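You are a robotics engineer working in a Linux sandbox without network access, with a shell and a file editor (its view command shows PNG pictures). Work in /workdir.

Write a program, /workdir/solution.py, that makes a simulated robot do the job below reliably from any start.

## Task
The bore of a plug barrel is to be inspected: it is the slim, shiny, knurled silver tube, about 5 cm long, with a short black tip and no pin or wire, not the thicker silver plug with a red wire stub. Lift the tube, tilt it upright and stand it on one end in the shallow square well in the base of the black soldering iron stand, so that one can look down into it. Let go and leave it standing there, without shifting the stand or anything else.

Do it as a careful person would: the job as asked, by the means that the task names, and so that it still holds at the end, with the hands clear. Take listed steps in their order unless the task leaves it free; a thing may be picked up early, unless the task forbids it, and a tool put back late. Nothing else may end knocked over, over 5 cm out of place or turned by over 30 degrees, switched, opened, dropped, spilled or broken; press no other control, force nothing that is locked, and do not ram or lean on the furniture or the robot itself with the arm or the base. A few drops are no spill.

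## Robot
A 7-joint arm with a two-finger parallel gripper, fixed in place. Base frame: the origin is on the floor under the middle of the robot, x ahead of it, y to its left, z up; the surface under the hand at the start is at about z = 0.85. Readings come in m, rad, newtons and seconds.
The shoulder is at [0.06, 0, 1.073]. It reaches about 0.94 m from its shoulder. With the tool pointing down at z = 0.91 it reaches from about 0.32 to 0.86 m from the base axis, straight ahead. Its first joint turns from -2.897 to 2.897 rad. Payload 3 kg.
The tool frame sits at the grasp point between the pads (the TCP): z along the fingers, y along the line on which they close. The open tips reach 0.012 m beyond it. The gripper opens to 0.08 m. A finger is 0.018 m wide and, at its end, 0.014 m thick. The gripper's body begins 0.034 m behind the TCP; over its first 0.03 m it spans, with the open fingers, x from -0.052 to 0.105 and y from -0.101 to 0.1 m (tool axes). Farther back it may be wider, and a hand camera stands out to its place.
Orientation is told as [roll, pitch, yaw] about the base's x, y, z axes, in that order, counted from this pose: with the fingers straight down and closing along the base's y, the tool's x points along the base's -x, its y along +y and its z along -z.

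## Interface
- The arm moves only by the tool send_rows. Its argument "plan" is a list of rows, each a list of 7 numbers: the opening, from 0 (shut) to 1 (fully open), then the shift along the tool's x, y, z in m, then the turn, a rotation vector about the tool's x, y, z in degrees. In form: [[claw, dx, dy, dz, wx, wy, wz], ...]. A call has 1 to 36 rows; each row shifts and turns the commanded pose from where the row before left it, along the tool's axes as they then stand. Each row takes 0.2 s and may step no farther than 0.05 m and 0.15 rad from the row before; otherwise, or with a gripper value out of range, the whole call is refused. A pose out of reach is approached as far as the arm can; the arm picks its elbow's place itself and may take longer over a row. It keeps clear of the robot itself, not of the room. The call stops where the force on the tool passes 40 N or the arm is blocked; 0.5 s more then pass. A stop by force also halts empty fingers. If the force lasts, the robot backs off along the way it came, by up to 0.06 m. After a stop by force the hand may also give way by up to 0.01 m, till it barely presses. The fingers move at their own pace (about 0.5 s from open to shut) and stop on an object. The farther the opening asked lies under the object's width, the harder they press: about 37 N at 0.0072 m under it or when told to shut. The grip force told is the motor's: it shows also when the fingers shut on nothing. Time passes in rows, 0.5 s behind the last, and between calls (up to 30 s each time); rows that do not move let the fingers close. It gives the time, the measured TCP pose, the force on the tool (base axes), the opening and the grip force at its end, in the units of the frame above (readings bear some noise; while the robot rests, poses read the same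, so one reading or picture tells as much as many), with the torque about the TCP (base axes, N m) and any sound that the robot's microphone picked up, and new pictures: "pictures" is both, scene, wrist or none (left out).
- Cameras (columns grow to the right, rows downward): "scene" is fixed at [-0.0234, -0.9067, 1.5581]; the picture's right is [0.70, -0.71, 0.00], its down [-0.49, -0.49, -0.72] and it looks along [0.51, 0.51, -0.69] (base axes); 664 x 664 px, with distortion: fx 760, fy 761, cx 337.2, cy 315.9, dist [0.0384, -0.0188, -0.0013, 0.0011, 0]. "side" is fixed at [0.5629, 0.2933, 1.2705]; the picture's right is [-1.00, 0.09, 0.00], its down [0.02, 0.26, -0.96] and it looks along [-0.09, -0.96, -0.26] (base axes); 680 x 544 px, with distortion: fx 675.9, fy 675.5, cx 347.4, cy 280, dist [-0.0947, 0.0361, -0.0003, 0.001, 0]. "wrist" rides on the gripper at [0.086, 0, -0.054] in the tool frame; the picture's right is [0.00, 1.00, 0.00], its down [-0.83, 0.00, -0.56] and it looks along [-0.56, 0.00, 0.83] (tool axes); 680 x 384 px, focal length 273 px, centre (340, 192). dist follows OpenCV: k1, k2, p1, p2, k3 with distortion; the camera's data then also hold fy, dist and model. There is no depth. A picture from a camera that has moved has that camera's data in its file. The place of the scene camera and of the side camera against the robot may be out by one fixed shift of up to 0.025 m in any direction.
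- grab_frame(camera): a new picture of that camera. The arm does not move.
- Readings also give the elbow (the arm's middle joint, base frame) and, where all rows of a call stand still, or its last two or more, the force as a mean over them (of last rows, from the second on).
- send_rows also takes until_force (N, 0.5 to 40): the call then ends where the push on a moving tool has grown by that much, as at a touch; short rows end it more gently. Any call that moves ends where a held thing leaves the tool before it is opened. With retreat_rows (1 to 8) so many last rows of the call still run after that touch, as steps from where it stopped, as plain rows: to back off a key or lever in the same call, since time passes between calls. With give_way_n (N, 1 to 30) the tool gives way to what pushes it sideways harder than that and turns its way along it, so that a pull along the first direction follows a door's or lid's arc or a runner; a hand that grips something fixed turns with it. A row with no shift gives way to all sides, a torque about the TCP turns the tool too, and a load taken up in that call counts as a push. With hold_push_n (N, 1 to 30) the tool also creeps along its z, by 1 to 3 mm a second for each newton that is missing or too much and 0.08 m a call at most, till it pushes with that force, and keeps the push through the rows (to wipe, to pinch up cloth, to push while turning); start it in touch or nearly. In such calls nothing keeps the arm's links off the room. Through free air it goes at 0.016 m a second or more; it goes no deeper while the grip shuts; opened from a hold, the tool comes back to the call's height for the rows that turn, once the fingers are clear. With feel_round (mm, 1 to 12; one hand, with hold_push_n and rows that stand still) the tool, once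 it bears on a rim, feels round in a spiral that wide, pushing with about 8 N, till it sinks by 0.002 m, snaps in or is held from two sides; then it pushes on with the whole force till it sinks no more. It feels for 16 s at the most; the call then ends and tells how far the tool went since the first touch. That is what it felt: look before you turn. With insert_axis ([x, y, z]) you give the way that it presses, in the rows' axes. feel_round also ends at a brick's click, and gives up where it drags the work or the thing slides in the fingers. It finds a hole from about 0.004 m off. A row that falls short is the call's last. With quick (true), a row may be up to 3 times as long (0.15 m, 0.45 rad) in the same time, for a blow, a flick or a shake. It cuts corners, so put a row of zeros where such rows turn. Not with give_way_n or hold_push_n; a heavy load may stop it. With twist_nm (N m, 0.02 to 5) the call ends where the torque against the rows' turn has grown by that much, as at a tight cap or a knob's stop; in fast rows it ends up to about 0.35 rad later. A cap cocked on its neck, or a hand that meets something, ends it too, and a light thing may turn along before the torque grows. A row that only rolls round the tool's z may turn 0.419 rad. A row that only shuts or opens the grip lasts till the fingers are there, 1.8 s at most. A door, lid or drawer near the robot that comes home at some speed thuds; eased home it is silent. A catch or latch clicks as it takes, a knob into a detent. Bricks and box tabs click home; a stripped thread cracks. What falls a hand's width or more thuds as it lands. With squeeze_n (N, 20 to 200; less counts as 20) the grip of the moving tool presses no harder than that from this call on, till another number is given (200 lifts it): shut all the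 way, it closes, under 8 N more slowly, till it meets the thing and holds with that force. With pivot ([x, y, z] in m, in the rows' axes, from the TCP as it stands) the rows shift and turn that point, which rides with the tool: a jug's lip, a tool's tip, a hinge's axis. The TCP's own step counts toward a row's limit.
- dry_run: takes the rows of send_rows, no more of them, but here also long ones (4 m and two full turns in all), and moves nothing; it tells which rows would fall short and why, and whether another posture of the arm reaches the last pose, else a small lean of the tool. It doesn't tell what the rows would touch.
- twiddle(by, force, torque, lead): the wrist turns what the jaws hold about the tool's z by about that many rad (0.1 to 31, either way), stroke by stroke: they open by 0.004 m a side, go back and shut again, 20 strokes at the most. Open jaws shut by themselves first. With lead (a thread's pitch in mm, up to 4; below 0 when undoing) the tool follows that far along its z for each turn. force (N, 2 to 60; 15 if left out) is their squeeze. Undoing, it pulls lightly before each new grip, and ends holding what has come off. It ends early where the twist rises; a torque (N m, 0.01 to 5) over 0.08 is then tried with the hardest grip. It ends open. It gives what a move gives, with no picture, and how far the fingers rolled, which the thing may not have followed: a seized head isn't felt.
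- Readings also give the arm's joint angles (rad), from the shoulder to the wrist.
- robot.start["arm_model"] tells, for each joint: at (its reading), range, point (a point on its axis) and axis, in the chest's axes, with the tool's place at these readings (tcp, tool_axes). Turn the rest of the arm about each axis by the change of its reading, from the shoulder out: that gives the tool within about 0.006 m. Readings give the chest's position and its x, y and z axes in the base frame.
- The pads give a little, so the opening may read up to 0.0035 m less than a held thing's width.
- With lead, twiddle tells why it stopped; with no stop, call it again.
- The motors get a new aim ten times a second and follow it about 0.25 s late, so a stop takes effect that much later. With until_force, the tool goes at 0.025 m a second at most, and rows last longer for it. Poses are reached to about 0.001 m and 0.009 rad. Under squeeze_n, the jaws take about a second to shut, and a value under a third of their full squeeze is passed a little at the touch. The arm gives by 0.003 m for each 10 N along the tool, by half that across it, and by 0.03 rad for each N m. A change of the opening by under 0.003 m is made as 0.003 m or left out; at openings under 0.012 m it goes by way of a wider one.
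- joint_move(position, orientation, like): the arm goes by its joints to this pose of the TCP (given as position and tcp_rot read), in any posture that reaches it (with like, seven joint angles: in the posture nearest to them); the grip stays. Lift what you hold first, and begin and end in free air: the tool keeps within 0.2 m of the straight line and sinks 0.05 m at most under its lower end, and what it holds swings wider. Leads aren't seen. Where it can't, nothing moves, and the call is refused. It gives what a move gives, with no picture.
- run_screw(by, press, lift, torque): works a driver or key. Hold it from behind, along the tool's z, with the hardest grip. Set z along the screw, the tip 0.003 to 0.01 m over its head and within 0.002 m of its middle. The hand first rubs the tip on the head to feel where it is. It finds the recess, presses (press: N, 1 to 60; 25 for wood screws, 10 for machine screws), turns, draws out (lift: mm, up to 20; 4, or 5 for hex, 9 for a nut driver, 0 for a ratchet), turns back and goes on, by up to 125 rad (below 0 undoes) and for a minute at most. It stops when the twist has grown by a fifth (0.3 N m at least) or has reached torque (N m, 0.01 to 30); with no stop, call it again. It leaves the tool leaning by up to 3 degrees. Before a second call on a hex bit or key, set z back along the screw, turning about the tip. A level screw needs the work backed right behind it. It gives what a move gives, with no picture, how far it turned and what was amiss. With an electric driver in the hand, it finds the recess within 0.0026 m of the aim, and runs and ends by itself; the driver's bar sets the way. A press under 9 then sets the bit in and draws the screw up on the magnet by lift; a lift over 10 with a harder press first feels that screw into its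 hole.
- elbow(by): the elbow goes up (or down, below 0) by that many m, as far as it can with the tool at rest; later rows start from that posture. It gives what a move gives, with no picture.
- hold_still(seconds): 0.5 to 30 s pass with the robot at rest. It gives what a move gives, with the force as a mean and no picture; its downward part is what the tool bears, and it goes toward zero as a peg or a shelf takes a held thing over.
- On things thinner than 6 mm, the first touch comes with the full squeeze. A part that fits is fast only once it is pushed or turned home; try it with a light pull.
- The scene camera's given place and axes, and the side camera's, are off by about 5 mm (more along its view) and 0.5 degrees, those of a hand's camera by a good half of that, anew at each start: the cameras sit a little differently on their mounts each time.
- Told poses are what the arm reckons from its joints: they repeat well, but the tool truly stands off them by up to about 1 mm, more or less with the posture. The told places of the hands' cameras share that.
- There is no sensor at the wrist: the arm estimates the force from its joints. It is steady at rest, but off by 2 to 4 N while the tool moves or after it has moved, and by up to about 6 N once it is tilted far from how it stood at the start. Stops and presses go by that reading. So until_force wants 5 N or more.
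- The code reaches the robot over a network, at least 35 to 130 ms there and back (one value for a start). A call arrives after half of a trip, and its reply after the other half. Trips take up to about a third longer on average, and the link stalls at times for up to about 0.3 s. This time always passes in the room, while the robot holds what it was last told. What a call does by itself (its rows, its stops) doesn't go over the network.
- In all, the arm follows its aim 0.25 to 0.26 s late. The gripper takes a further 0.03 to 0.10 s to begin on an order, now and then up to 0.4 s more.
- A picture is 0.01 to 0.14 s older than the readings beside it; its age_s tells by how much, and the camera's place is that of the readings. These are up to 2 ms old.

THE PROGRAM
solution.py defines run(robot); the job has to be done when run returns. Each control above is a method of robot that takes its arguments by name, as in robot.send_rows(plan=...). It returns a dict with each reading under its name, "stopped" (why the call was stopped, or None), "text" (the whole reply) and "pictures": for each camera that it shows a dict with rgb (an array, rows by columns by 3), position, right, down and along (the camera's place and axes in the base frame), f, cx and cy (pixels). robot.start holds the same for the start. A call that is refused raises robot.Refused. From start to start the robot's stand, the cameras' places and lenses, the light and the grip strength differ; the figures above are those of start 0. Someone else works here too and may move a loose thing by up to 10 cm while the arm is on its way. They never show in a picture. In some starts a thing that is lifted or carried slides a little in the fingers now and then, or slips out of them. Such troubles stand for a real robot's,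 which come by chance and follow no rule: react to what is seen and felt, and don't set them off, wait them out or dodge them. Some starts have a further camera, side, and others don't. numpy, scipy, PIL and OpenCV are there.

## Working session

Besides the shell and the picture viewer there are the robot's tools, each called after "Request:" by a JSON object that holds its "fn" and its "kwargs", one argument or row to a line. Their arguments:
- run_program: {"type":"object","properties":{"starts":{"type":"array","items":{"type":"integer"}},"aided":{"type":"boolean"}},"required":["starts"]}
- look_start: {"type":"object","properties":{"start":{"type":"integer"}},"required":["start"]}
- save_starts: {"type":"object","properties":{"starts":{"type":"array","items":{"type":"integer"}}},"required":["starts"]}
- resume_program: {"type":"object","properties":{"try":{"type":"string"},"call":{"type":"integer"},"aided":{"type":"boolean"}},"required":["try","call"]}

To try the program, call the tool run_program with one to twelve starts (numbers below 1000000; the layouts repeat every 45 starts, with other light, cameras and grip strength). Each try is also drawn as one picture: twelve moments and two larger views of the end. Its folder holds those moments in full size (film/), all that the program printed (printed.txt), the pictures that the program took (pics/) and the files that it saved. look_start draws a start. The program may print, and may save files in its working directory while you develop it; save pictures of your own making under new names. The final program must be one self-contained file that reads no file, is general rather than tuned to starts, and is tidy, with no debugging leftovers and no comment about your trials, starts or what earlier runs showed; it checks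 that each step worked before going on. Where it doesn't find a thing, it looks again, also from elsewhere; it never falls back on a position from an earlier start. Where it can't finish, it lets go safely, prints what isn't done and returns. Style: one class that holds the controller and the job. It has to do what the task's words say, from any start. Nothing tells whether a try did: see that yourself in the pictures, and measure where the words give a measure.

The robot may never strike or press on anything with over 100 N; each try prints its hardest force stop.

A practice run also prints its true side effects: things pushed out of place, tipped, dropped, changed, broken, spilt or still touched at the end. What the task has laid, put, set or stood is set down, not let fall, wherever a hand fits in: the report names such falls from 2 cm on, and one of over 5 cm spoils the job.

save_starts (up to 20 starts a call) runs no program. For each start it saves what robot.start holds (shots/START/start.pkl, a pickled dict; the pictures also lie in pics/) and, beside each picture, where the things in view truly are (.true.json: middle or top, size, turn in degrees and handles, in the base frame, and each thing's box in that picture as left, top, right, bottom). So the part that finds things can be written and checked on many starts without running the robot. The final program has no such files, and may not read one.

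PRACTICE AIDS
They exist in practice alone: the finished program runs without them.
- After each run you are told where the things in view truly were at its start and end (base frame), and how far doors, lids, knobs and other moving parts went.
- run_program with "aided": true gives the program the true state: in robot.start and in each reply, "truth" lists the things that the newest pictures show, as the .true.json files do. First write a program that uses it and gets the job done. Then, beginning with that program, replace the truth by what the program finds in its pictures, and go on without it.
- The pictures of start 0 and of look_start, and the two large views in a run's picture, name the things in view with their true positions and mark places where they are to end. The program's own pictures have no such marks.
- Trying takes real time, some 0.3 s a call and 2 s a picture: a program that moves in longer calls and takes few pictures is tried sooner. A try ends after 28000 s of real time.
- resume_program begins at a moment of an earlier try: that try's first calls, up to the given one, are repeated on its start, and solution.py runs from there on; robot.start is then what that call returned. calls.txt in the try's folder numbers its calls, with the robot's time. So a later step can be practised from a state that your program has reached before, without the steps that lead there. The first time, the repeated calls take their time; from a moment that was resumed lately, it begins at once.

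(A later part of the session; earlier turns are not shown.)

Request:
{"fn": "run_program", "kwargs": {
  "starts": [132,140,177,301,302,303,304,305,306,307,308,309]
}}

```text
start 132: the program ran to its end; ended at 95 s after 50 calls; force stops 0; side effects: none; picture: runs/031_start132/film.png
truly, at the start (base frame, m): knurled plug barrel middle [0.825, 0.136, 0.857], turned 131.0 degrees; iron stand sponge well top [0.768, -0.226, 0.861], turned -148.0 degrees; small jack plug middle [0.608, -0.034, 0.855], turned -97.0 degrees; mini usb plug middle [0.605, 0.037, 0.854], turned -16.0 degrees; clear plastic tub middle [0.722, -0.08, 0.879], turned -90.0 degrees; usb plug middle [0.579, 0.121, 0.854], turned 52.0 degrees; new brass piezo disc middle [0.505, -0.33, 0.85], turned -90.0 degrees; recorder power key middle [0.692, 0.066, 0.879], slid to -0.0 (shut 0.0, open 0.001); taped red lead middle [0.721, -0.079, 0.862], turned -90.0 degrees; recorder gain minus key middle [0.705, 0.058, 0.879], slid to -0.0 (shut 0.0, open 0.001); recorder file key middle [0.698, 0.077, 0.879], slid to -0.0 (shut 0.0, open 0.001); soldering iron cord middle [0.7, -0.212, 0.856]; recorder gain plus key middle [0.711, 0.068, 0.879], slid to -0.0 (shut 0.0, open 0.001); recorder record key middle [0.725, 0.048, 0.879], slid to -0.0 (shut 0.0, open 0.001); small clear bag middle [0.647, 0.104, 0.85], its own corners [[0.614, 0.151, 0.85], [0.617, 0.055, 0.85], [0.679, 0.056, 0.85], [0.676, 0.152, 0.85]], 100% lying open; usb lead end middle [0.692, 0.066, 0.854]
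truly, at the end (base frame, m): knurled plug barrel middle [0.768, -0.227, 0.885], turned 32.0 degrees; iron stand sponge well top [0.768, -0.226, 0.861], turned -148.0 degrees; soldering iron cord middle [0.7, -0.212, 0.856]; soldering iron stand middle [0.804, -0.203, 0.906], turned -148.0 degrees; new brass piezo disc middle [0.505, -0.33, 0.85], turned -90.0 degrees; clear plastic tub middle [0.722, -0.08, 0.879], turned -90.0 degrees; jack plug of the blue cable middle [0.862, -0.336, 0.857], turned -112.0 degrees; taped red lead middle [0.721, -0.079, 0.862], turned -90.0 degrees; string of hot glue middle [0.781, -0.102, 0.851], turned -90.0 degrees; amplifier gain knob middle [0.732, -0.522, 0.903], turned to 0.0 degrees (shut 0.0, open 270.0); brass tip cleaner middle [0.525, -0.46, 0.859], turned -90.0 degrees; tip cleaner tray middle [0.525, -0.46, 0.854], turned -90.0 degrees; blue microphone cable middle [0.874, -0.165, 0.854]; test amplifier middle [0.735, -0.55, 0.873], turned -90.0 degrees; small jack plug middle [0.608, -0.034, 0.855], turned -97.0 degrees; taped splice middle [0.833, -0.071, 0.853], turned -90.0 degrees
truly, parts that move: recorder power key slides from 0 (shut) to 1 (open) mm: -0 at the start, -0 to -0 on the way, -0 at the end; recorder gain minus key slides from 0 (shut) to 1 (open) mm: -0 at the start, -0 to -0 on the way, -0 at the end; recorder file key slides from 0 (shut) to 1 (open) mm: -0 at the start, -0 to -0 on the way, -0 at the end; recorder gain plus key slides from 0 (shut) to 1 (open) mm: -0 at the start, -0 to -0 on the way, -0 at the end; recorder record key slides from 0 (shut) to 1 (open) mm: -0 at the start, -0 to -0 on the way, -0 at the end; sprung tester contact slides from 0 (shut) to 3 (open) mm: -0 at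 the start, -0 to -0 on the way, -0 at the end; pliers arm turns from 0 (shut) to 30 (open) degrees: -0 at the start, -0 to -0 on the way, -0 at the end; wire stripper lever turns from 0 (shut) to 11 (open) degrees: -0 at the start, -0 to -0 on the way, -0 at the end
Done: the tube stands upright in the well.

start 140: the program ran to its end; ended at 94 s after 49 calls; force stops 0; side effects: none; picture: runs/031_start140/film.png
truly, at the start (base frame, m): knurled plug barrel middle [0.825, 0.136, 0.857], turned 131.0 degrees; iron stand sponge well top [0.768, -0.226, 0.861], turned -148.0 degrees; new brass piezo disc middle [0.505, -0.33, 0.85], turned -90.0 degrees; small jack plug middle [0.608, -0.034, 0.855], turned -97.0 degrees
truly, at the end (base frame, m): knurled plug barrel middle [0.769, -0.226, 0.885], turned 32.0 degrees; iron stand sponge well top [0.768, -0.226, 0.861], turned -148.0 degrees; soldering iron cord middle [0.7, -0.212, 0.856]; soldering iron stand middle [0.804, -0.203, 0.906], turned -148.0 degrees; new brass piezo disc middle [0.505, -0.33, 0.85], turned -90.0 degrees; clear plastic tub middle [0.722, -0.08, 0.879], turned -90.0 degrees; jack plug of the blue cable middle [0.862, -0.336, 0.857], turned -112.0 degrees; taped red lead middle [0.721, -0.079, 0.862], turned -90.0 degrees; string of hot glue middle [0.781, -0.102, 0.851], turned -90.0 degrees; brass tip cleaner middle [0.525, -0.46, 0.859], turned -90.0 degrees; tip cleaner tray middle [0.525, -0.46, 0.854], turned -90.0 degrees; blue microphone cable middle [0.874, -0.165, 0.854]; small jack plug middle [0.608, -0.034, 0.855], turned -97.0 degrees; test amplifier middle [0.735, -0.55, 0.873], turned -90.0 degrees; taped splice middle [0.833, -0.071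, 0.853], turned -90.0 degrees; twin lead middle [0.762, -0.029, 0.852]
truly, parts that move: sprung tester contact slides from 0 (shut) to 3 (open) mm: -0 at the start, -0 to -0 on the way, -0 at the end; pliers arm turns from 0 (shut) to 30 (open) degrees: -0 at the start, -0 to -0 on the way, -0 at the end; wire stripper lever turns from 0 (shut) to 11 (open) degrees: -0 at the start, -0 to -0 on the way, -0 at the end; recorder erase key slides from 0 (shut) to 1 (open) mm: -0 at the start, -0 to -0 on the way, -0 at the end; recorder mark key slides from 0 (shut) to 1 (open) mm: -0 at the start, -0 to -0 on the way, -0 at the end; recorder file key slides from 0 (shut) to 1 (open) mm: -0 at the start, -0 to -0 on the way, -0 at the end; recorder power key slides from 0 (shut) to 1 (open) mm: -0 at the start, -0 to -0 on the way, -0 at the end; recorder record key slides from 0 (shut) to 1 (open) mm: -0 at the start, -0 to -0 on the way, -0 at the end
Done: the tube stands upright in the well.

start 177: the program ran to its end; ended at 91 s after 50 calls; force stops 0; side effects: none; picture: runs/031_start177/film.png
truly, at the start (base frame, m): knurled plug barrel middle [0.825, 0.136, 0.857], turned 131.0 degrees; iron stand sponge well top [0.768, -0.226, 0.861], turned -148.0 degrees; new brass piezo disc middle [0.505, -0.33, 0.85], turned -90.0 degrees; small jack plug middle [0.608, -0.034, 0.855], turned -97.0 degrees
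truly, at the end (base frame, m): knurled plug barrel middle [0.767, -0.225, 0.885], turned 31.0 degrees; iron stand sponge well top [0.768, -0.226, 0.861], turned -148.0 degrees; soldering iron cord middle [0.7, -0.212, 0.856]; soldering iron stand middle [0.804, -0.203, 0.906], turned -148.0 degrees; new brass piezo disc middle [0.505, -0.33, 0.85], turned -90.0 degrees; clear plastic tub middle [0.722, -0.08, 0.879], turned -90.0 degrees; jack plug of the blue cable middle [0.862, -0.336, 0.857], turned -112.0 degrees; taped red lead middle [0.721, -0.079, 0.862], turned -90.0 degrees; string of hot glue middle [0.781, -0.102, 0.851], turned -90.0 degrees; brass tip cleaner middle [0.525, -0.46, 0.859], turned -90.0 degrees; tip cleaner tray middle [0.525, -0.46, 0.854], turned -90.0 degrees; blue microphone cable middle [0.874, -0.165, 0.854]; small jack plug middle [0.608, -0.034, 0.855], turned -97.0 degrees; test amplifier middle [0.735, -0.55, 0.873], turned -90.0 degrees; taped splice middle [0.833, -0.071, 0.853], turned -90.0 degrees; twin lead middle [0.762, -0.029, 0.852]
truly, parts that move: sprung tester contact slides from 0 (shut) to 3 (open) mm: -0 at the start, -0 to -0 on the way, -0 at the end; pliers arm turns from 0 (shut) to 30 (open) degrees: -0 at the start, -0 to -0 on the way, -0 at the end; wire stripper lever turns from 0 (shut) to 11 (open) degrees: -0 at the start, -0 to -0 on the way, -0 at the end; recorder gain plus key slides from 0 (shut) to 1 (open) mm: -0 at the start, -0 to -0 on the way, -0 at the end; recorder play key slides from 0 (shut) to 1 (open) mm: -0 at the start, -0 to -0 on the way, -0 at the end; recorder gain minus key slides from 0 (shut) to 1 (open) mm: -0 at the start, -0 to -0 on the way, -0 at the end; recorder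 stop key slides from 0 (shut) to 1 (open) mm: -0 at the start, -0 to -0 on the way, -0 at the end; recorder erase key slides from 0 (shut) to 1 (open) mm: -0 at the start, -0 to -0 on the way, -0 at the end
Done: the tube stands upright in the well.

start 301: the program ran to its end; ended at 87 s after 49 calls; force stops 0; side effects: none; picture: runs/031_start301/film.png
truly, at the start (base frame, m): knurled plug barrel middle [0.679, -0.487, 0.857], turned 86.0 degrees; iron stand sponge well top [0.384, -0.703, 0.861], turned 167.0 degrees; usb plug middle [0.495, -0.324, 0.854], turned 7.0 degrees; pliers arm middle [0.612, -0.275, 0.854], turned to -0.0 degrees (shut 0.0, open 30.0); usb lead middle [0.569, -0.342, 0.853]; long-nose pliers middle [0.64, -0.281, 0.854], turned -135.0 degrees; soldering iron middle [0.633, -0.301, 0.871], turned 92.0 degrees; small clear bag middle [0.531, -0.384, 0.85], its own corners [[0.541, -0.328, 0.85], [0.475, -0.398, 0.85], [0.52, -0.44, 0.85], [0.586, -0.371, 0.85]], 100% lying open; mini usb plug middle [0.454, -0.401, 0.854], turned -61.0 degrees
truly, at the end (base frame, m): knurled plug barrel middle [0.384, -0.704, 0.885], turned -13.0 degrees; iron stand sponge well top [0.384, -0.703, 0.861], turned 167.0 degrees; soldering iron cord middle [0.345, -0.645, 0.856]; soldering iron stand middle [0.425, -0.712, 0.906], turned 167.0 degrees; new brass piezo disc middle [0.124, -0.59, 0.85], turned -135.0 degrees; clear plastic tub middle [0.454, -0.567, 0.879], turned -135.0 degrees; jack plug of the blue cable middle [0.372, -0.847, 0.857], turned -157.0 degrees; taped red lead middle [0.454, -0.566, 0.862], turned -135.0 degrees; string of hot glue middle [0.481, -0.625, 0.851], turned -135.0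 degrees; amplifier gain knob middle [0.148, -0.887, 0.903], turned to 0.0 degrees (shut 0.0, open 270.0); brass tip cleaner middle [0.046, -0.697, 0.859], turned -135.0 degrees; tip cleaner tray middle [0.046, -0.697, 0.854], turned -135.0 degrees; blue microphone cable middle [0.501, -0.735, 0.854]; test amplifier middle [0.131, -0.909, 0.873], turned -135.0 degrees; small jack plug middle [0.406, -0.454, 0.855], turned -142.0 degrees; taped splice middle [0.538, -0.639, 0.853], turned -135.0 degrees
truly, parts that move: pliers arm turns from 0 (shut) to 30 (open) degrees: -0 at the start, -0 to -0 on the way, -0 at the end; sprung tester contact slides from 0 (shut) to 3 (open) mm: -0 at the start, -0 to -0 on the way, -0 at the end; wire stripper lever turns from 0 (shut) to 11 (open) degrees: -0 at the start, -0 to -0 on the way, -0 at the end; recorder erase key slides from 0 (shut) to 1 (open) mm: -0 at the start, -0 to -0 on the way, -0 at the end; recorder mark key slides from 0 (shut) to 1 (open) mm: -0 at the start, -0 to -0 on the way, -0 at the end; recorder file key slides from 0 (shut) to 1 (open) mm: -0 at the start, -0 to -0 on the way, -0 at the end; recorder power key slides from 0 (shut) to 1 (open) mm: -0 at the start, -0 to -0 on the way, -0 at the end; recorder gain minus key slides from 0 (shut) to 1 (open) mm: -0 at the start, -0 to -0 on the way, -0 at the end
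Done: the tube stands upright in the well.

start 302: the program ran to its end; ended at 89 s after 51 calls; force stops 0; side effects: none; picture: runs/031_start302/film.png
truly, at the start (base frame, m): knurled plug barrel middle [0.715, -0.452, 0.857], turned 86.0 degrees; iron stand sponge well top [0.419, -0.667, 0.861], turned 167.0 degrees; mini usb plug middle [0.489, -0.366, 0.854], turned -61.0 degrees; usb plug middle [0.53, -0.289, 0.854], turned 7.0 degrees; small jack plug middle [0.442, -0.419, 0.855], turned -141.0 degrees; recorder power key middle [0.571, -0.407, 0.879], slid to -0.0 (shut 0.0, open 0.001); small clear bag middle [0.566, -0.349, 0.85], its own corners [[0.577, -0.292, 0.85], [0.51, -0.362, 0.85], [0.555, -0.405, 0.85], [0.621, -0.335, 0.85]], 100% lying open; recorder file key middle [0.583, -0.404, 0.879], slid to -0.0 (shut 0.0, open 0.001); recorder gain minus key middle [0.576, -0.422, 0.879], slid to -0.0 (shut 0.0, open 0.001); recorder mark key middle [0.595, -0.401, 0.879], slid to -0.0 (shut 0.0, open 0.001); usb lead middle [0.604, -0.306, 0.853]; recorder gain plus key middle [0.586, -0.42, 0.879], slid to -0.0 (shut 0.0, open 0.001)
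truly, at the end (base frame, m): knurled plug barrel middle [0.42, -0.667, 0.885], turned -14.0 degrees; iron stand sponge well top [0.419, -0.667, 0.861], turned 167.0 degrees; soldering iron cord middle [0.381, -0.609, 0.856]; new brass piezo disc middle [0.159, -0.555, 0.85], turned -135.0 degrees; soldering iron stand middle [0.461, -0.677, 0.906], turned 167.0 degrees; brass tip cleaner middle [0.081, -0.661, 0.859], turned -135.0 degrees; tip cleaner tray middle [0.081, -0.661, 0.854], turned -135.0 degrees; amplifier gain knob middle [0.184, -0.851, 0.903], turned to 0.0 degrees (shut 0.0, open 270.0); clear plastic tub middle [0.49, -0.531, 0.879], turned -135.0 degrees; jack plug of the blue cable middle [0.408, -0.812, 0.857], turned -157.0 degrees; taped red lead middle [0.49, -0.53, 0.862], turned -135.0 degrees; string of hot glue middle [0.516, -0.589, 0.851], turned -135.0 degrees; blue microphone cable middle [0.537, -0.699, 0.854]; test amplifier middle [0.166, -0.873, 0.873], turned -135.0 degrees; small jack plug middle [0.442, -0.419, 0.855], turned -141.0 degrees; spool of solder middle [0.05, -0.771, 0.864], turned -135.0 degrees
truly, parts that move: recorder power key slides from 0 (shut) to 1 (open) mm: -0 at the start, -0 to -0 on the way, -0 at the end; recorder file key slides from 0 (shut) to 1 (open) mm: -0 at the start, -0 to -0 on the way, -0 at the end; recorder gain minus key slides from 0 (shut) to 1 (open) mm: -0 at the start, -0 to -0 on the way, -0 at the end; recorder mark key slides from 0 (shut) to 1 (open) mm: -0 at the start, -0 to -0 on the way, -0 at the end; recorder gain plus key slides from 0 (shut) to 1 (open) mm: -0 at the start, -0 to -0 on the way, -0 at the end; sprung tester contact slides from 0 (shut) to 3 (open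) mm: -0 at the start, -0 to -0 on the way, -0 at the end; pliers arm turns from 0 (shut) to 30 (open) degrees: -0 at the start, -0 to -0 on the way, -0 at the end; wire stripper lever turns from 0 (shut) to 11 (open) degrees: -0 at the start, -0 to -0 on the way, -0 at the end
Done: the tube stands upright in the well.

start 303: the program ran to its end; ended at 85 s after 49 calls; force stops 0; side effects: none; picture: runs/031_start303/film.png
truly, at the start (base frame, m): knurled plug barrel middle [0.679, -0.487, 0.857], turned 86.0 degrees; iron stand sponge well top [0.384, -0.703, 0.861], turned 167.0 degrees; pliers arm middle [0.612, -0.275, 0.854], turned to -0.0 degrees (shut 0.0, open 30.0); usb plug middle [0.495, -0.324, 0.854], turned 7.0 degrees; long-nose pliers middle [0.641, -0.281, 0.854], turned -135.0 degrees; usb lead middle [0.569, -0.342, 0.853]; soldering iron middle [0.633, -0.301, 0.871], turned 92.0 degrees; small clear bag middle [0.531, -0.384, 0.85], its own corners [[0.541, -0.328, 0.85], [0.475, -0.397, 0.85], [0.52, -0.44, 0.85], [0.586, -0.37, 0.85]], 100% lying open; recorder mark key middle [0.559, -0.437, 0.879], slid to -0.0 (shut 0.0, open 0.001); mini usb plug middle [0.454, -0.401, 0.854], turned -61.0 degrees; recorder file key middle [0.548, -0.439, 0.879], slid to -0.0 (shut 0.0, open 0.001); recorder power key middle [0.536, -0.442, 0.879], slid to -0.0 (shut 0.0, open 0.001); ferrite bead middle [0.608, -0.392, 0.858], turned -94.0 degrees; recorder gain plus key middle [0.551, -0.455, 0.879], slid to -0.0 (shut 0.0, open 0.001); recorder gain minus key middle [0.54, -0.457, 0.879], slid to -0.0 (shut 0.0, open 0.001); pocket audio recorder middle [0.555, -0.441, 0.866], turned 13.0 degrees
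truly, at the end (base frame, m): knurled plug barrel middle [0.384, -0.702, 0.885], turned -13.0 degrees; iron stand sponge well top [0.384, -0.703, 0.861], turned 167.0 degrees; soldering iron cord middle [0.345, -0.645, 0.856]; soldering iron stand middle [0.425, -0.712, 0.906], turned 167.0 degrees; new brass piezo disc middle [0.124, -0.59, 0.85], turned -135.0 degrees; clear plastic tub middle [0.454, -0.567, 0.879], turned -135.0 degrees; jack plug of the blue cable middle [0.373, -0.847, 0.857], turned -157.0 degrees; taped red lead middle [0.455, -0.565, 0.862], turned -135.0 degrees; amplifier power key middle [0.128, -0.865, 0.895], slid to -0.0 (shut 0.0, open 0.001); string of hot glue middle [0.481, -0.625, 0.851], turned -135.0 degrees; amplifier gain knob middle [0.149, -0.887, 0.903], turned to 0.0 degrees (shut 0.0, open 270.0); brass tip cleaner middle [0.046, -0.696, 0.859], turned -135.0 degrees; tip cleaner tray middle [0.046, -0.696, 0.854], turned -135.0 degrees; blue microphone cable middle [0.502, -0.735, 0.854]; small jack plug middle [0.406, -0.454, 0.855], turned -141.0 degrees; test amplifier middle [0.131, -0.909, 0.873], turned -135.0 degrees
truly, parts that move: pliers arm turns from 0 (shut) to 30 (open) degrees: -0 at the start, -0 to -0 on the way, -0 at the end; recorder mark key slides from 0 (shut) to 1 (open) mm: -0 at the start, -0 to -0 on the way, -0 at the end; recorder file key slides from 0 (shut) to 1 (open) mm: -0 at the start, -0 to -0 on the way, -0 at the end; recorder power key slides from 0 (shut) to 1 (open) mm: -0 at the start, -0 to -0 on the way, -0 at the end; recorder gain plus key slides from 0 (shut) to 1 (open) mm: -0 at the start, -0 to -0 on the way, -0 at the end; recorder gain minus key slides from 0 (shut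) to 1 (open) mm: -0 at the start, -0 to -0 on the way, -0 at the end; sprung tester contact slides from 0 (shut) to 3 (open) mm: -0 at the start, -0 to -0 on the way, -0 at the end; wire stripper lever turns from 0 (shut) to 11 (open) degrees: -0 at the start, -0 to -0 on the way, -0 at the end
Done: the tube stands upright in the well.

start 304: the program ran to its end; ended at 91 s after 49 calls; force stops 0; side effects: none; picture: runs/031_start304/film.png
truly, at the start (base frame, m): knurled plug barrel middle [0.679, -0.487, 0.857], turned 86.0 degrees; iron stand sponge well top [0.384, -0.703, 0.861], turned 167.0 degrees; new brass piezo disc middle [0.124, -0.59, 0.85], turned -135.0 degrees; brass tip cleaner middle [0.046, -0.696, 0.859], turned -135.0 degrees; tip cleaner tray middle [0.046, -0.696, 0.854], turned -135.0 degrees; soldering iron cord middle [0.345, -0.645, 0.856]; small jack plug middle [0.406, -0.454, 0.855], turned -141.0 degrees; clear plastic tub middle [0.454, -0.567, 0.879], turned -135.0 degrees; spool of solder middle [0.014, -0.806, 0.864], turned -135.0 degrees; taped red lead middle [0.455, -0.565, 0.862], turned -135.0 degrees; amplifier power key middle [0.128, -0.865, 0.895], slid to -0.0 (shut 0.0, open 0.001); mini usb plug middle [0.454, -0.401, 0.854], turned -61.0 degrees; soldering iron stand middle [0.425, -0.712, 0.906], turned 167.0 degrees; amplifier gain knob middle [0.149, -0.887, 0.903], turned to 0.0 degrees (shut 0.0, open 270.0); string of hot glue middle [0.481, -0.625, 0.851], turned -135.0 degrees
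truly, at the end (base frame, m): knurled plug barrel middle [0.385, -0.703, 0.885], turned -13.0 degrees; iron stand sponge well top [0.384, -0.703, 0.861], turned 167.0 degrees; soldering iron cord middle [0.345, -0.645, 0.856]; soldering iron stand middle [0.425, -0.712, 0.906], turned 167.0 degrees; new brass piezo disc middle [0.124, -0.59, 0.85], turned -135.0 degrees; clear plastic tub middle [0.454, -0.567, 0.879], turned -135.0 degrees; jack plug of the blue cable middle [0.373, -0.847, 0.857], turned -157.0 degrees; taped red lead middle [0.455, -0.565, 0.862], turned -135.0 degrees; string of hot glue middle [0.481, -0.625, 0.851], turned -135.0 degrees; brass tip cleaner middle [0.046, -0.696, 0.859], turned -135.0 degrees; tip cleaner tray middle [0.046, -0.696, 0.854], turned -135.0 degrees; blue microphone cable middle [0.502, -0.735, 0.854]; small jack plug middle [0.406, -0.454, 0.855], turned -141.0 degrees; test amplifier middle [0.131, -0.909, 0.873], turned -135.0 degrees; taped splice middle [0.539, -0.639, 0.853], turned -135.0 degrees; twin lead middle [0.519, -0.559, 0.852]
truly, parts that move: amplifier power key slides from 0 (shut) to 1 (open) mm: -0 at the start, -0 to -0 on the way, -0 at the end; amplifier gain knob turns from 0 (shut) to 270 (open) degrees: 0 at the start, 0 to 0 on the way, 0 at the end; pliers arm turns from 0 (shut) to 30 (open) degrees: -0 at the start, -0 to -0 on the way, -0 at the end; recorder erase key slides from 0 (shut) to 1 (open) mm: -0 at the start, -0 to -0 on the way, -0 at the end; recorder mark key slides from 0 (shut) to 1 (open) mm: -0 at the start, -0 to -0 on the way, -0 at the end; recorder file key slides from 0 (shut) to 1 (open) mm: -0 at the start, -0 to -0 on the way, -0 at the end; recorder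 power key slides from 0 (shut) to 1 (open) mm: -0 at the start, -0 to -0 on the way, -0 at the end; recorder gain plus key slides from 0 (shut) to 1 (open) mm: -0 at the start, -0 to -0 on the way, -0 at the end
Done: the tube stands upright in the well.

start 305: the program ran to its end; ended at 90 s after 49 calls; force stops 0; side effects: none; picture: runs/031_start305/film.png
truly, at the start (base frame, m): knurled plug barrel middle [0.679, -0.487, 0.857], turned 86.0 degrees; iron stand sponge well top [0.384, -0.703, 0.861], turned 167.0 degrees; new brass piezo disc middle [0.124, -0.59, 0.85], turned -135.0 degrees; small jack plug middle [0.406, -0.454, 0.855], turned -141.0 degrees
truly, at the end (base frame, m): knurled plug barrel middle [0.384, -0.702, 0.885], turned -12.0 degrees; iron stand sponge well top [0.384, -0.703, 0.861], turned 167.0 degrees; soldering iron cord middle [0.345, -0.645, 0.856]; soldering iron stand middle [0.425, -0.712, 0.906], turned 167.0 degrees; new brass piezo disc middle [0.124, -0.59, 0.85], turned -135.0 degrees; clear plastic tub middle [0.454, -0.567, 0.879], turned -135.0 degrees; jack plug of the blue cable middle [0.373, -0.847, 0.857], turned -157.0 degrees; taped red lead middle [0.455, -0.565, 0.862], turned -135.0 degrees; amplifier power key middle [0.128, -0.865, 0.895], slid to -0.0 (shut 0.0, open 0.001); string of hot glue middle [0.481, -0.625, 0.851], turned -135.0 degrees; amplifier gain knob middle [0.149, -0.887, 0.903], turned to 0.0 degrees (shut 0.0, open 270.0); brass tip cleaner middle [0.046, -0.696, 0.859], turned -135.0 degrees; tip cleaner tray middle [0.046, -0.696, 0.854], turned -135.0 degrees; blue microphone cable middle [0.502, -0.735, 0.854]; test amplifier middle [0.131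, -0.909, 0.873], turned -135.0 degrees; small jack plug middle [0.406, -0.454, 0.855], turned -141.0 degrees
truly, parts that move: recorder erase key slides from 0 (shut) to 1 (open) mm: -0 at the start, -0 to -0 on the way, -0 at the end; recorder mark key slides from 0 (shut) to 1 (open) mm: -0 at the start, -0 to -0 on the way, -0 at the end; recorder file key slides from 0 (shut) to 1 (open) mm: -0 at the start, -0 to -0 on the way, -0 at the end; recorder power key slides from 0 (shut) to 1 (open) mm: -0 at the start, -0 to -0 on the way, -0 at the end; recorder gain plus key slides from 0 (shut) to 1 (open) mm: -0 at the start, -0 to -0 on the way, -0 at the end; pliers arm turns from 0 (shut) to 30 (open) degrees: -0 at the start, -0 to -0 on the way, -0 at the end; recorder play key slides from 0 (shut) to 1 (open) mm: -0 at the start, -0 to -0 on the way, -0 at the end; recorder gain minus key slides from 0 (shut) to 1 (open) mm: -0 at the start, -0 to -0 on the way, -0 at the end
Done: the tube stands upright in the well.

start 306: the program ran to its end; ended at 92 s after 49 calls; force stops 0; side effects: none; picture: runs/031_start306/film.png
truly, at the start (base frame, m): knurled plug barrel middle [0.679, -0.487, 0.857], turned 86.0 degrees; iron stand sponge well top [0.384, -0.703, 0.861], turned 167.0 degrees; new brass piezo disc middle [0.124, -0.59, 0.85], turned -135.0 degrees; brass tip cleaner middle [0.046, -0.696, 0.859], turned -135.0 degrees; soldering iron cord middle [0.345, -0.645, 0.856]; small jack plug middle [0.406, -0.454, 0.855], turned -141.0 degrees; tip cleaner tray middle [0.046, -0.696, 0.854], turned -135.0 degrees; clear plastic tub middle [0.454, -0.567, 0.879], turned -135.0 degrees
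truly, at the end (base frame, m): knurled plug barrel middle [0.384, -0.702, 0.885], turned -15.0 degrees; iron stand sponge well top [0.384, -0.703, 0.861], turned 167.0 degrees; soldering iron cord middle [0.345, -0.645, 0.856]; soldering iron stand middle [0.425, -0.712, 0.906], turned 167.0 degrees; new brass piezo disc middle [0.124, -0.59, 0.85], turned -135.0 degrees; clear plastic tub middle [0.454, -0.567, 0.879], turned -135.0 degrees; jack plug of the blue cable middle [0.373, -0.847, 0.857], turned -157.0 degrees; taped red lead middle [0.455, -0.565, 0.862], turned -135.0 degrees; string of hot glue middle [0.481, -0.625, 0.851], turned -135.0 degrees; amplifier power key middle [0.128, -0.865, 0.895], slid to -0.0 (shut 0.0, open 0.001); amplifier gain knob middle [0.149, -0.887, 0.903], turned to 0.0 degrees (shut 0.0, open 270.0); brass tip cleaner middle [0.046, -0.696, 0.859], turned -135.0 degrees; tip cleaner tray middle [0.046, -0.696, 0.854], turned -135.0 degrees; blue microphone cable middle [0.502, -0.735, 0.854]; small jack plug middle [0.406, -0.454, 0.855], turned -141.0 degrees; test amplifier middle [0.131, -0.909, 0.873], turned -135.0 degrees
truly, parts that move: pliers arm turns from 0 (shut) to 30 (open) degrees: -0 at the start, -0 to -0 on the way, -0 at the end; recorder erase key slides from 0 (shut) to 1 (open) mm: -0 at the start, -0 to -0 on the way, -0 at the end; recorder mark key slides from 0 (shut) to 1 (open) mm: -0 at the start, -0 to -0 on the way, -0 at the end; recorder file key slides from 0 (shut) to 1 (open) mm: -0 at the start, -0 to -0 on the way, -0 at the end; recorder power key slides from 0 (shut) to 1 (open) mm: -0 at the start, -0 to -0 on the way, -0 at the end; recorder record key slides from 0 (shut) to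 1 (open) mm: -0 at the start, -0 to -0 on the way, -0 at the end; recorder gain minus key slides from 0 (shut) to 1 (open) mm: -0 at the start, -0 to -0 on the way, -0 at the end; recorder gain plus key slides from 0 (shut) to 1 (open) mm: -0 at the start, -0 to -0 on the way, -0 at the end
Done: the tube stands upright in the well.

start 307: the program ran to its end; ended at 91 s after 49 calls; force stops 0; side effects: none; picture: runs/031_start307/film.png
truly, at the start (base frame, m): knurled plug barrel middle [0.679, -0.487, 0.857], turned 86.0 degrees; iron stand sponge well top [0.384, -0.703, 0.861], turned 167.0 degrees; new brass piezo disc middle [0.124, -0.59, 0.85], turned -135.0 degrees; soldering iron cord middle [0.345, -0.645, 0.856]; small jack plug middle [0.406, -0.454, 0.855], turned -141.0 degrees; clear plastic tub middle [0.454, -0.567, 0.879], turned -135.0 degrees; taped red lead middle [0.455, -0.565, 0.862], turned -135.0 degrees; mini usb plug middle [0.454, -0.401, 0.854], turned -61.0 degrees; brass tip cleaner middle [0.046, -0.696, 0.859], turned -135.0 degrees; tip cleaner tray middle [0.046, -0.696, 0.854], turned -135.0 degrees; soldering iron stand middle [0.425, -0.712, 0.906], turned 167.0 degrees; thick black insulation offcut middle [0.505, -0.526, 0.852], turned -135.0 degrees; string of hot glue middle [0.481, -0.625, 0.851], turned -135.0 degrees; white insulation offcut middle [0.507, -0.533, 0.852], turned -135.0 degrees; recorder power key middle [0.536, -0.442, 0.879], slid to -0.0 (shut 0.0, open 0.001); recorder gain minus key middle [0.54, -0.457, 0.879], slid to -0.0 (shut 0.0, open 0.001)
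truly, at the end (base frame, m): knurled plug barrel middle [0.384, -0.703, 0.885], turned -13.0 degrees; iron stand sponge well top [0.384, -0.703, 0.861], turned 167.0 degrees; soldering iron cord middle [0.345, -0.645, 0.856]; soldering iron stand middle [0.425, -0.712, 0.906], turned 167.0 degrees; new brass piezo disc middle [0.124, -0.59, 0.85], turned -135.0 degrees; clear plastic tub middle [0.454, -0.567, 0.879], turned -135.0 degrees; jack plug of the blue cable middle [0.373, -0.847, 0.857], turned -157.0 degrees; taped red lead middle [0.455, -0.565, 0.862], turned -135.0 degrees; string of hot glue middle [0.481, -0.625, 0.851], turned -135.0 degrees; brass tip cleaner middle [0.046, -0.696, 0.859], turned -135.0 degrees; tip cleaner tray middle [0.046, -0.696, 0.854], turned -135.0 degrees; blue microphone cable middle [0.502, -0.735, 0.854]; test amplifier middle [0.131, -0.909, 0.873], turned -135.0 degrees; small jack plug middle [0.406, -0.454, 0.855], turned -141.0 degrees; taped splice middle [0.539, -0.639, 0.853], turned -135.0 degrees; twin lead middle [0.519, -0.559, 0.852]
truly, parts that move: recorder power key slides from 0 (shut) to 1 (open) mm: -0 at the start, -0 to -0 on the way, -0 at the end; recorder gain minus key slides from 0 (shut) to 1 (open) mm: -0 at the start, -0 to -0 on the way, -0 at the end; recorder erase key slides from 0 (shut) to 1 (open) mm: -0 at the start, -0 to -0 on the way, -0 at the end; recorder mark key slides from 0 (shut) to 1 (open) mm: -0 at the start, -0 to -0 on the way, -0 at the end; pliers arm turns from 0 (shut) to 30 (open) degrees: -0 at the start, -0 to -0 on the way, -0 at the end; recorder file key slides from 0 (shut) to 1 (open) mm: -0 at the start, -0 to -0 on the way, -0 at the end; recorder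 gain plus key slides from 0 (shut) to 1 (open) mm: -0 at the start, -0 to -0 on the way, -0 at the end; recorder play key slides from 0 (shut) to 1 (open) mm: -0 at the start, -0 to -0 on the way, -0 at the end
Done: the tube stands upright in the well.

start 308: the program ran to its end; ended at 90 s after 49 calls; force stops 0; side effects: none; picture: runs/031_start308/film.png
truly, at the start (base frame, m): knurled plug barrel middle [0.679, -0.487, 0.857], turned 86.0 degrees; iron stand sponge well top [0.384, -0.703, 0.861], turned 167.0 degrees; small jack plug middle [0.406, -0.454, 0.855], turned -142.0 degrees; new brass piezo disc middle [0.124, -0.59, 0.85], turned -135.0 degrees; mini usb plug middle [0.454, -0.401, 0.854], turned -61.0 degrees; clear plastic tub middle [0.454, -0.567, 0.879], turned -135.0 degrees; soldering iron cord middle [0.345, -0.645, 0.856]; usb plug middle [0.495, -0.324, 0.854], turned 7.0 degrees; taped red lead middle [0.454, -0.566, 0.862], turned -135.0 degrees; recorder power key middle [0.536, -0.442, 0.879], slid to -0.0 (shut 0.0, open 0.001); recorder gain minus key middle [0.54, -0.458, 0.879], slid to -0.0 (shut 0.0, open 0.001); recorder file key middle [0.548, -0.439, 0.879], slid to -0.0 (shut 0.0, open 0.001)
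truly, at the end (base frame, m): knurled plug barrel middle [0.384, -0.703, 0.885], turned -14.0 degrees; iron stand sponge well top [0.384, -0.703, 0.861], turned 167.0 degrees; soldering iron cord middle [0.345, -0.645, 0.856]; soldering iron stand middle [0.425, -0.712, 0.906], turned 167.0 degrees; new brass piezo disc middle [0.124, -0.59, 0.85], turned -135.0 degrees; clear plastic tub middle [0.454, -0.567, 0.879], turned -135.0 degrees; jack plug of the blue cable middle [0.372, -0.847, 0.857], turned -157.0 degrees; taped red lead middle [0.454, -0.566, 0.862], turned -135.0 degrees; amplifier power key middle [0.128, -0.865, 0.895], slid to -0.0 (shut 0.0, open 0.001); string of hot glue middle [0.481, -0.625, 0.851], turned -135.0 degrees; amplifier gain knob middle [0.148, -0.887, 0.903], turned to 0.0 degrees (shut 0.0, open 270.0); brass tip cleaner middle [0.046, -0.697, 0.859], turned -135.0 degrees; tip cleaner tray middle [0.046, -0.697, 0.854], turned -135.0 degrees; blue microphone cable middle [0.501, -0.735, 0.854]; test amplifier middle [0.131, -0.909, 0.873], turned -135.0 degrees; small jack plug middle [0.406, -0.454, 0.855], turned -142.0 degrees
truly, parts that move: recorder power key slides from 0 (shut) to 1 (open) mm: -0 at the start, -0 to -0 on the way, -0 at the end; recorder gain minus key slides from 0 (shut) to 1 (open) mm: -0 at the start, -0 to -0 on the way, -0 at the end; recorder file key slides from 0 (shut) to 1 (open) mm: -0 at the start, -0 to -0 on the way, -0 at the end; pliers arm turns from 0 (shut) to 30 (open) degrees: -0 at the start, -0 to -0 on the way, -0 at the end; recorder erase key slides from 0 (shut) to 1 (open) mm: -0 at the start, -0 to -0 on the way, -0 at the end; recorder mark key slides from 0 (shut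) to 1 (open) mm: -0 at the start, -0 to -0 on the way, -0 at the end; recorder gain plus key slides from 0 (shut) to 1 (open) mm: -0 at the start, -0 to -0 on the way, -0 at the end; recorder play key slides from 0 (shut) to 1 (open) mm: -0 at the start, -0 to -0 on the way, -0 at the end
Done: the tube stands upright in the well.

start 309: the program ran to its end; ended at 93 s after 49 calls; force stops 0; side effects: none; picture: runs/031_start309/film.png
truly, at the start (base frame, m): knurled plug barrel middle [0.679, -0.487, 0.857], turned 86.0 degrees; iron stand sponge well top [0.384, -0.703, 0.861], turned 167.0 degrees; new brass piezo disc middle [0.124, -0.59, 0.85], turned -135.0 degrees; small jack plug middle [0.406, -0.454, 0.855], turned -142.0 degrees; soldering iron cord middle [0.345, -0.645, 0.856]; clear plastic tub middle [0.454, -0.567, 0.879], turned -135.0 degrees; taped red lead middle [0.454, -0.566, 0.862], turned -135.0 degrees; mini usb plug middle [0.454, -0.401, 0.854], turned -61.0 degrees; brass tip cleaner middle [0.046, -0.697, 0.859], turned -135.0 degrees; tip cleaner tray middle [0.046, -0.697, 0.854], turned -135.0 degrees; thick black insulation offcut middle [0.505, -0.526, 0.852], turned -135.0 degrees; soldering iron stand middle [0.425, -0.712, 0.906], turned 167.0 degrees; string of hot glue middle [0.481, -0.625, 0.851], turned -135.0 degrees; recorder power key middle [0.536, -0.442, 0.879], slid to -0.0 (shut 0.0, open 0.001); recorder gain minus key middle [0.54, -0.458, 0.879], slid to -0.0 (shut 0.0, open 0.001); recorder record key middle [0.547, -0.479, 0.879], slid to -0.0 (shut 0.0, open 0.001)
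truly, at the end (base frame, m): knurled plug barrel middle [0.384, -0.702, 0.885], turned -14.0 degrees; iron stand sponge well top [0.384, -0.703, 0.861], turned 167.0 degrees; soldering iron cord middle [0.345, -0.645, 0.856]; soldering iron stand middle [0.425, -0.712, 0.906], turned 167.0 degrees; new brass piezo disc middle [0.124, -0.59, 0.85], turned -135.0 degrees; clear plastic tub middle [0.454, -0.567, 0.879], turned -135.0 degrees; jack plug of the blue cable middle [0.372, -0.847, 0.857], turned -157.0 degrees; taped red lead middle [0.454, -0.566, 0.862], turned -135.0 degrees; string of hot glue middle [0.481, -0.625, 0.851], turned -135.0 degrees; amplifier power key middle [0.128, -0.865, 0.895], slid to -0.0 (shut 0.0, open 0.001); amplifier gain knob middle [0.148, -0.887, 0.903], turned to 0.0 degrees (shut 0.0, open 270.0); brass tip cleaner middle [0.046, -0.697, 0.859], turned -135.0 degrees; tip cleaner tray middle [0.046, -0.697, 0.854], turned -135.0 degrees; blue microphone cable middle [0.501, -0.735, 0.854]; small jack plug middle [0.406, -0.454, 0.855], turned -142.0 degrees; test amplifier middle [0.131, -0.909, 0.873], turned -135.0 degrees
truly, parts that move: recorder power key slides from 0 (shut) to 1 (open) mm: -0 at the start, -0 to -0 on the way, -0 at the end; recorder gain minus key slides from 0 (shut) to 1 (open) mm: -0 at the start, -0 to -0 on the way, -0 at the end; recorder record key slides from 0 (shut) to 1 (open) mm: -0 at the start, -0 to -0 on the way, -0 at the end; recorder erase key slides from 0 (shut) to 1 (open) mm: -0 at the start, -0 to -0 on the way, -0 at the end; recorder mark key slides from 0 (shut) to 1 (open) mm: -0 at the start, -0 to -0 on the way, -0 at the end; recorder file key slides from 0 (shut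) to 1 (open) mm: -0 at the start, -0 to -0 on the way, -0 at the end; recorder gain plus key slides from 0 (shut) to 1 (open) mm: -0 at the start, -0 to -0 on the way, -0 at the end; recorder play key slides from 0 (shut) to 1 (open) mm: -0 at the start, -0 to -0 on the way, -0 at the end
Done: the tube stands upright in the well.
```

```bash
cd /workdir && md5sum solution.py core.py runs/031_start309/solution.py && cat runs/031_start*/printed.txt | sort | uniq -c && python - <<'E'
import glob
from PIL import Image, ImageDraw
W=Image.new('RGB',(1440,720))
for k,d in enumerate(sorted(glob.glob('runs/031_start*'))):
    f=sorted(glob.glob(d+'/pics/*_wrist.png'))[-1]
    im=Image.open(f).convert('RGB').crop((280,100,400,280)).resize((240,360),Image.LANCZOS)
    ImageDraw.Draw(im).text((4,4),d.split('start')[1],fill=(255,255,0))
    W.paste(im,(240*(k%6),360*(k//6)))
W.save('v/final_ends.png')
E
```

```text
35cc37faabc4d2029449d16357b95490  solution.py
35cc37faabc4d2029449d16357b95490  core.py
35cc37faabc4d2029449d16357b95490  runs/031_start309/solution.py
     12 Done: the tube stands upright in the well.
```

View /workdir/v/final_ends.png

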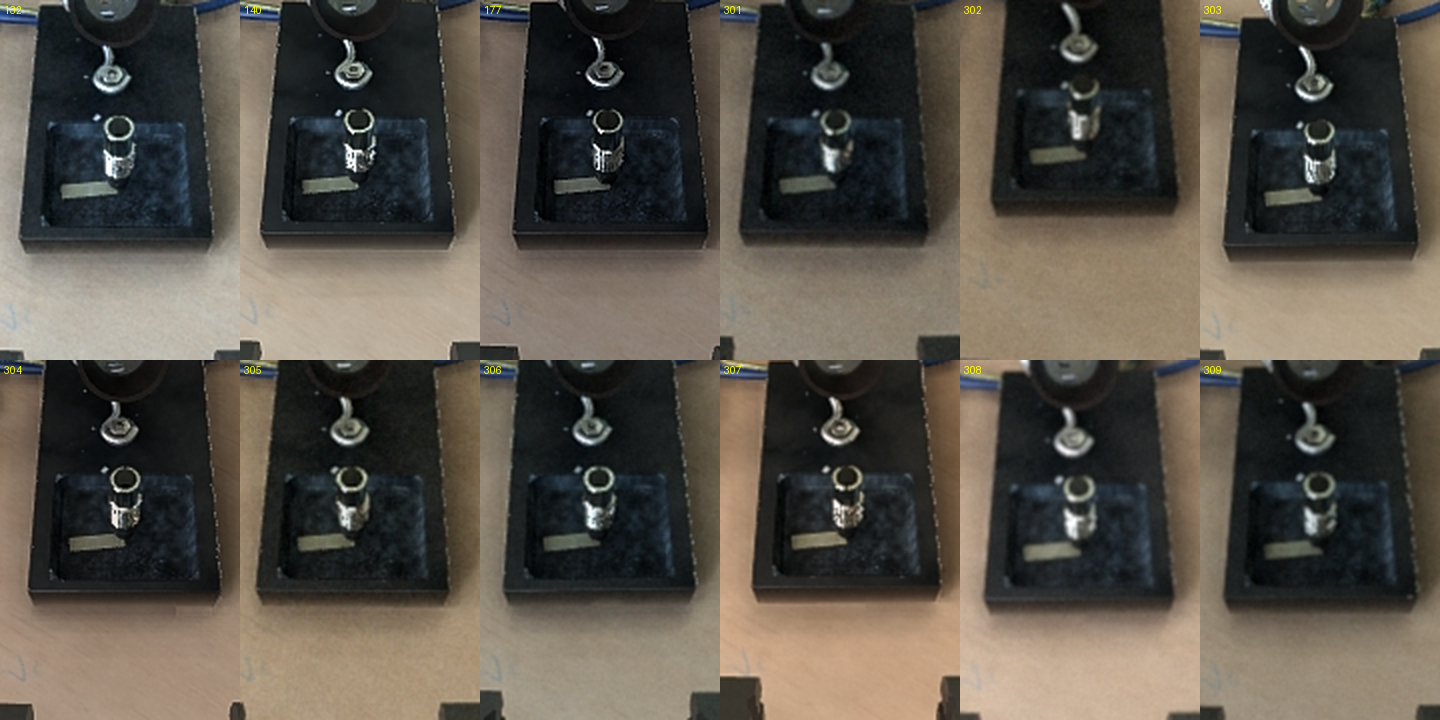

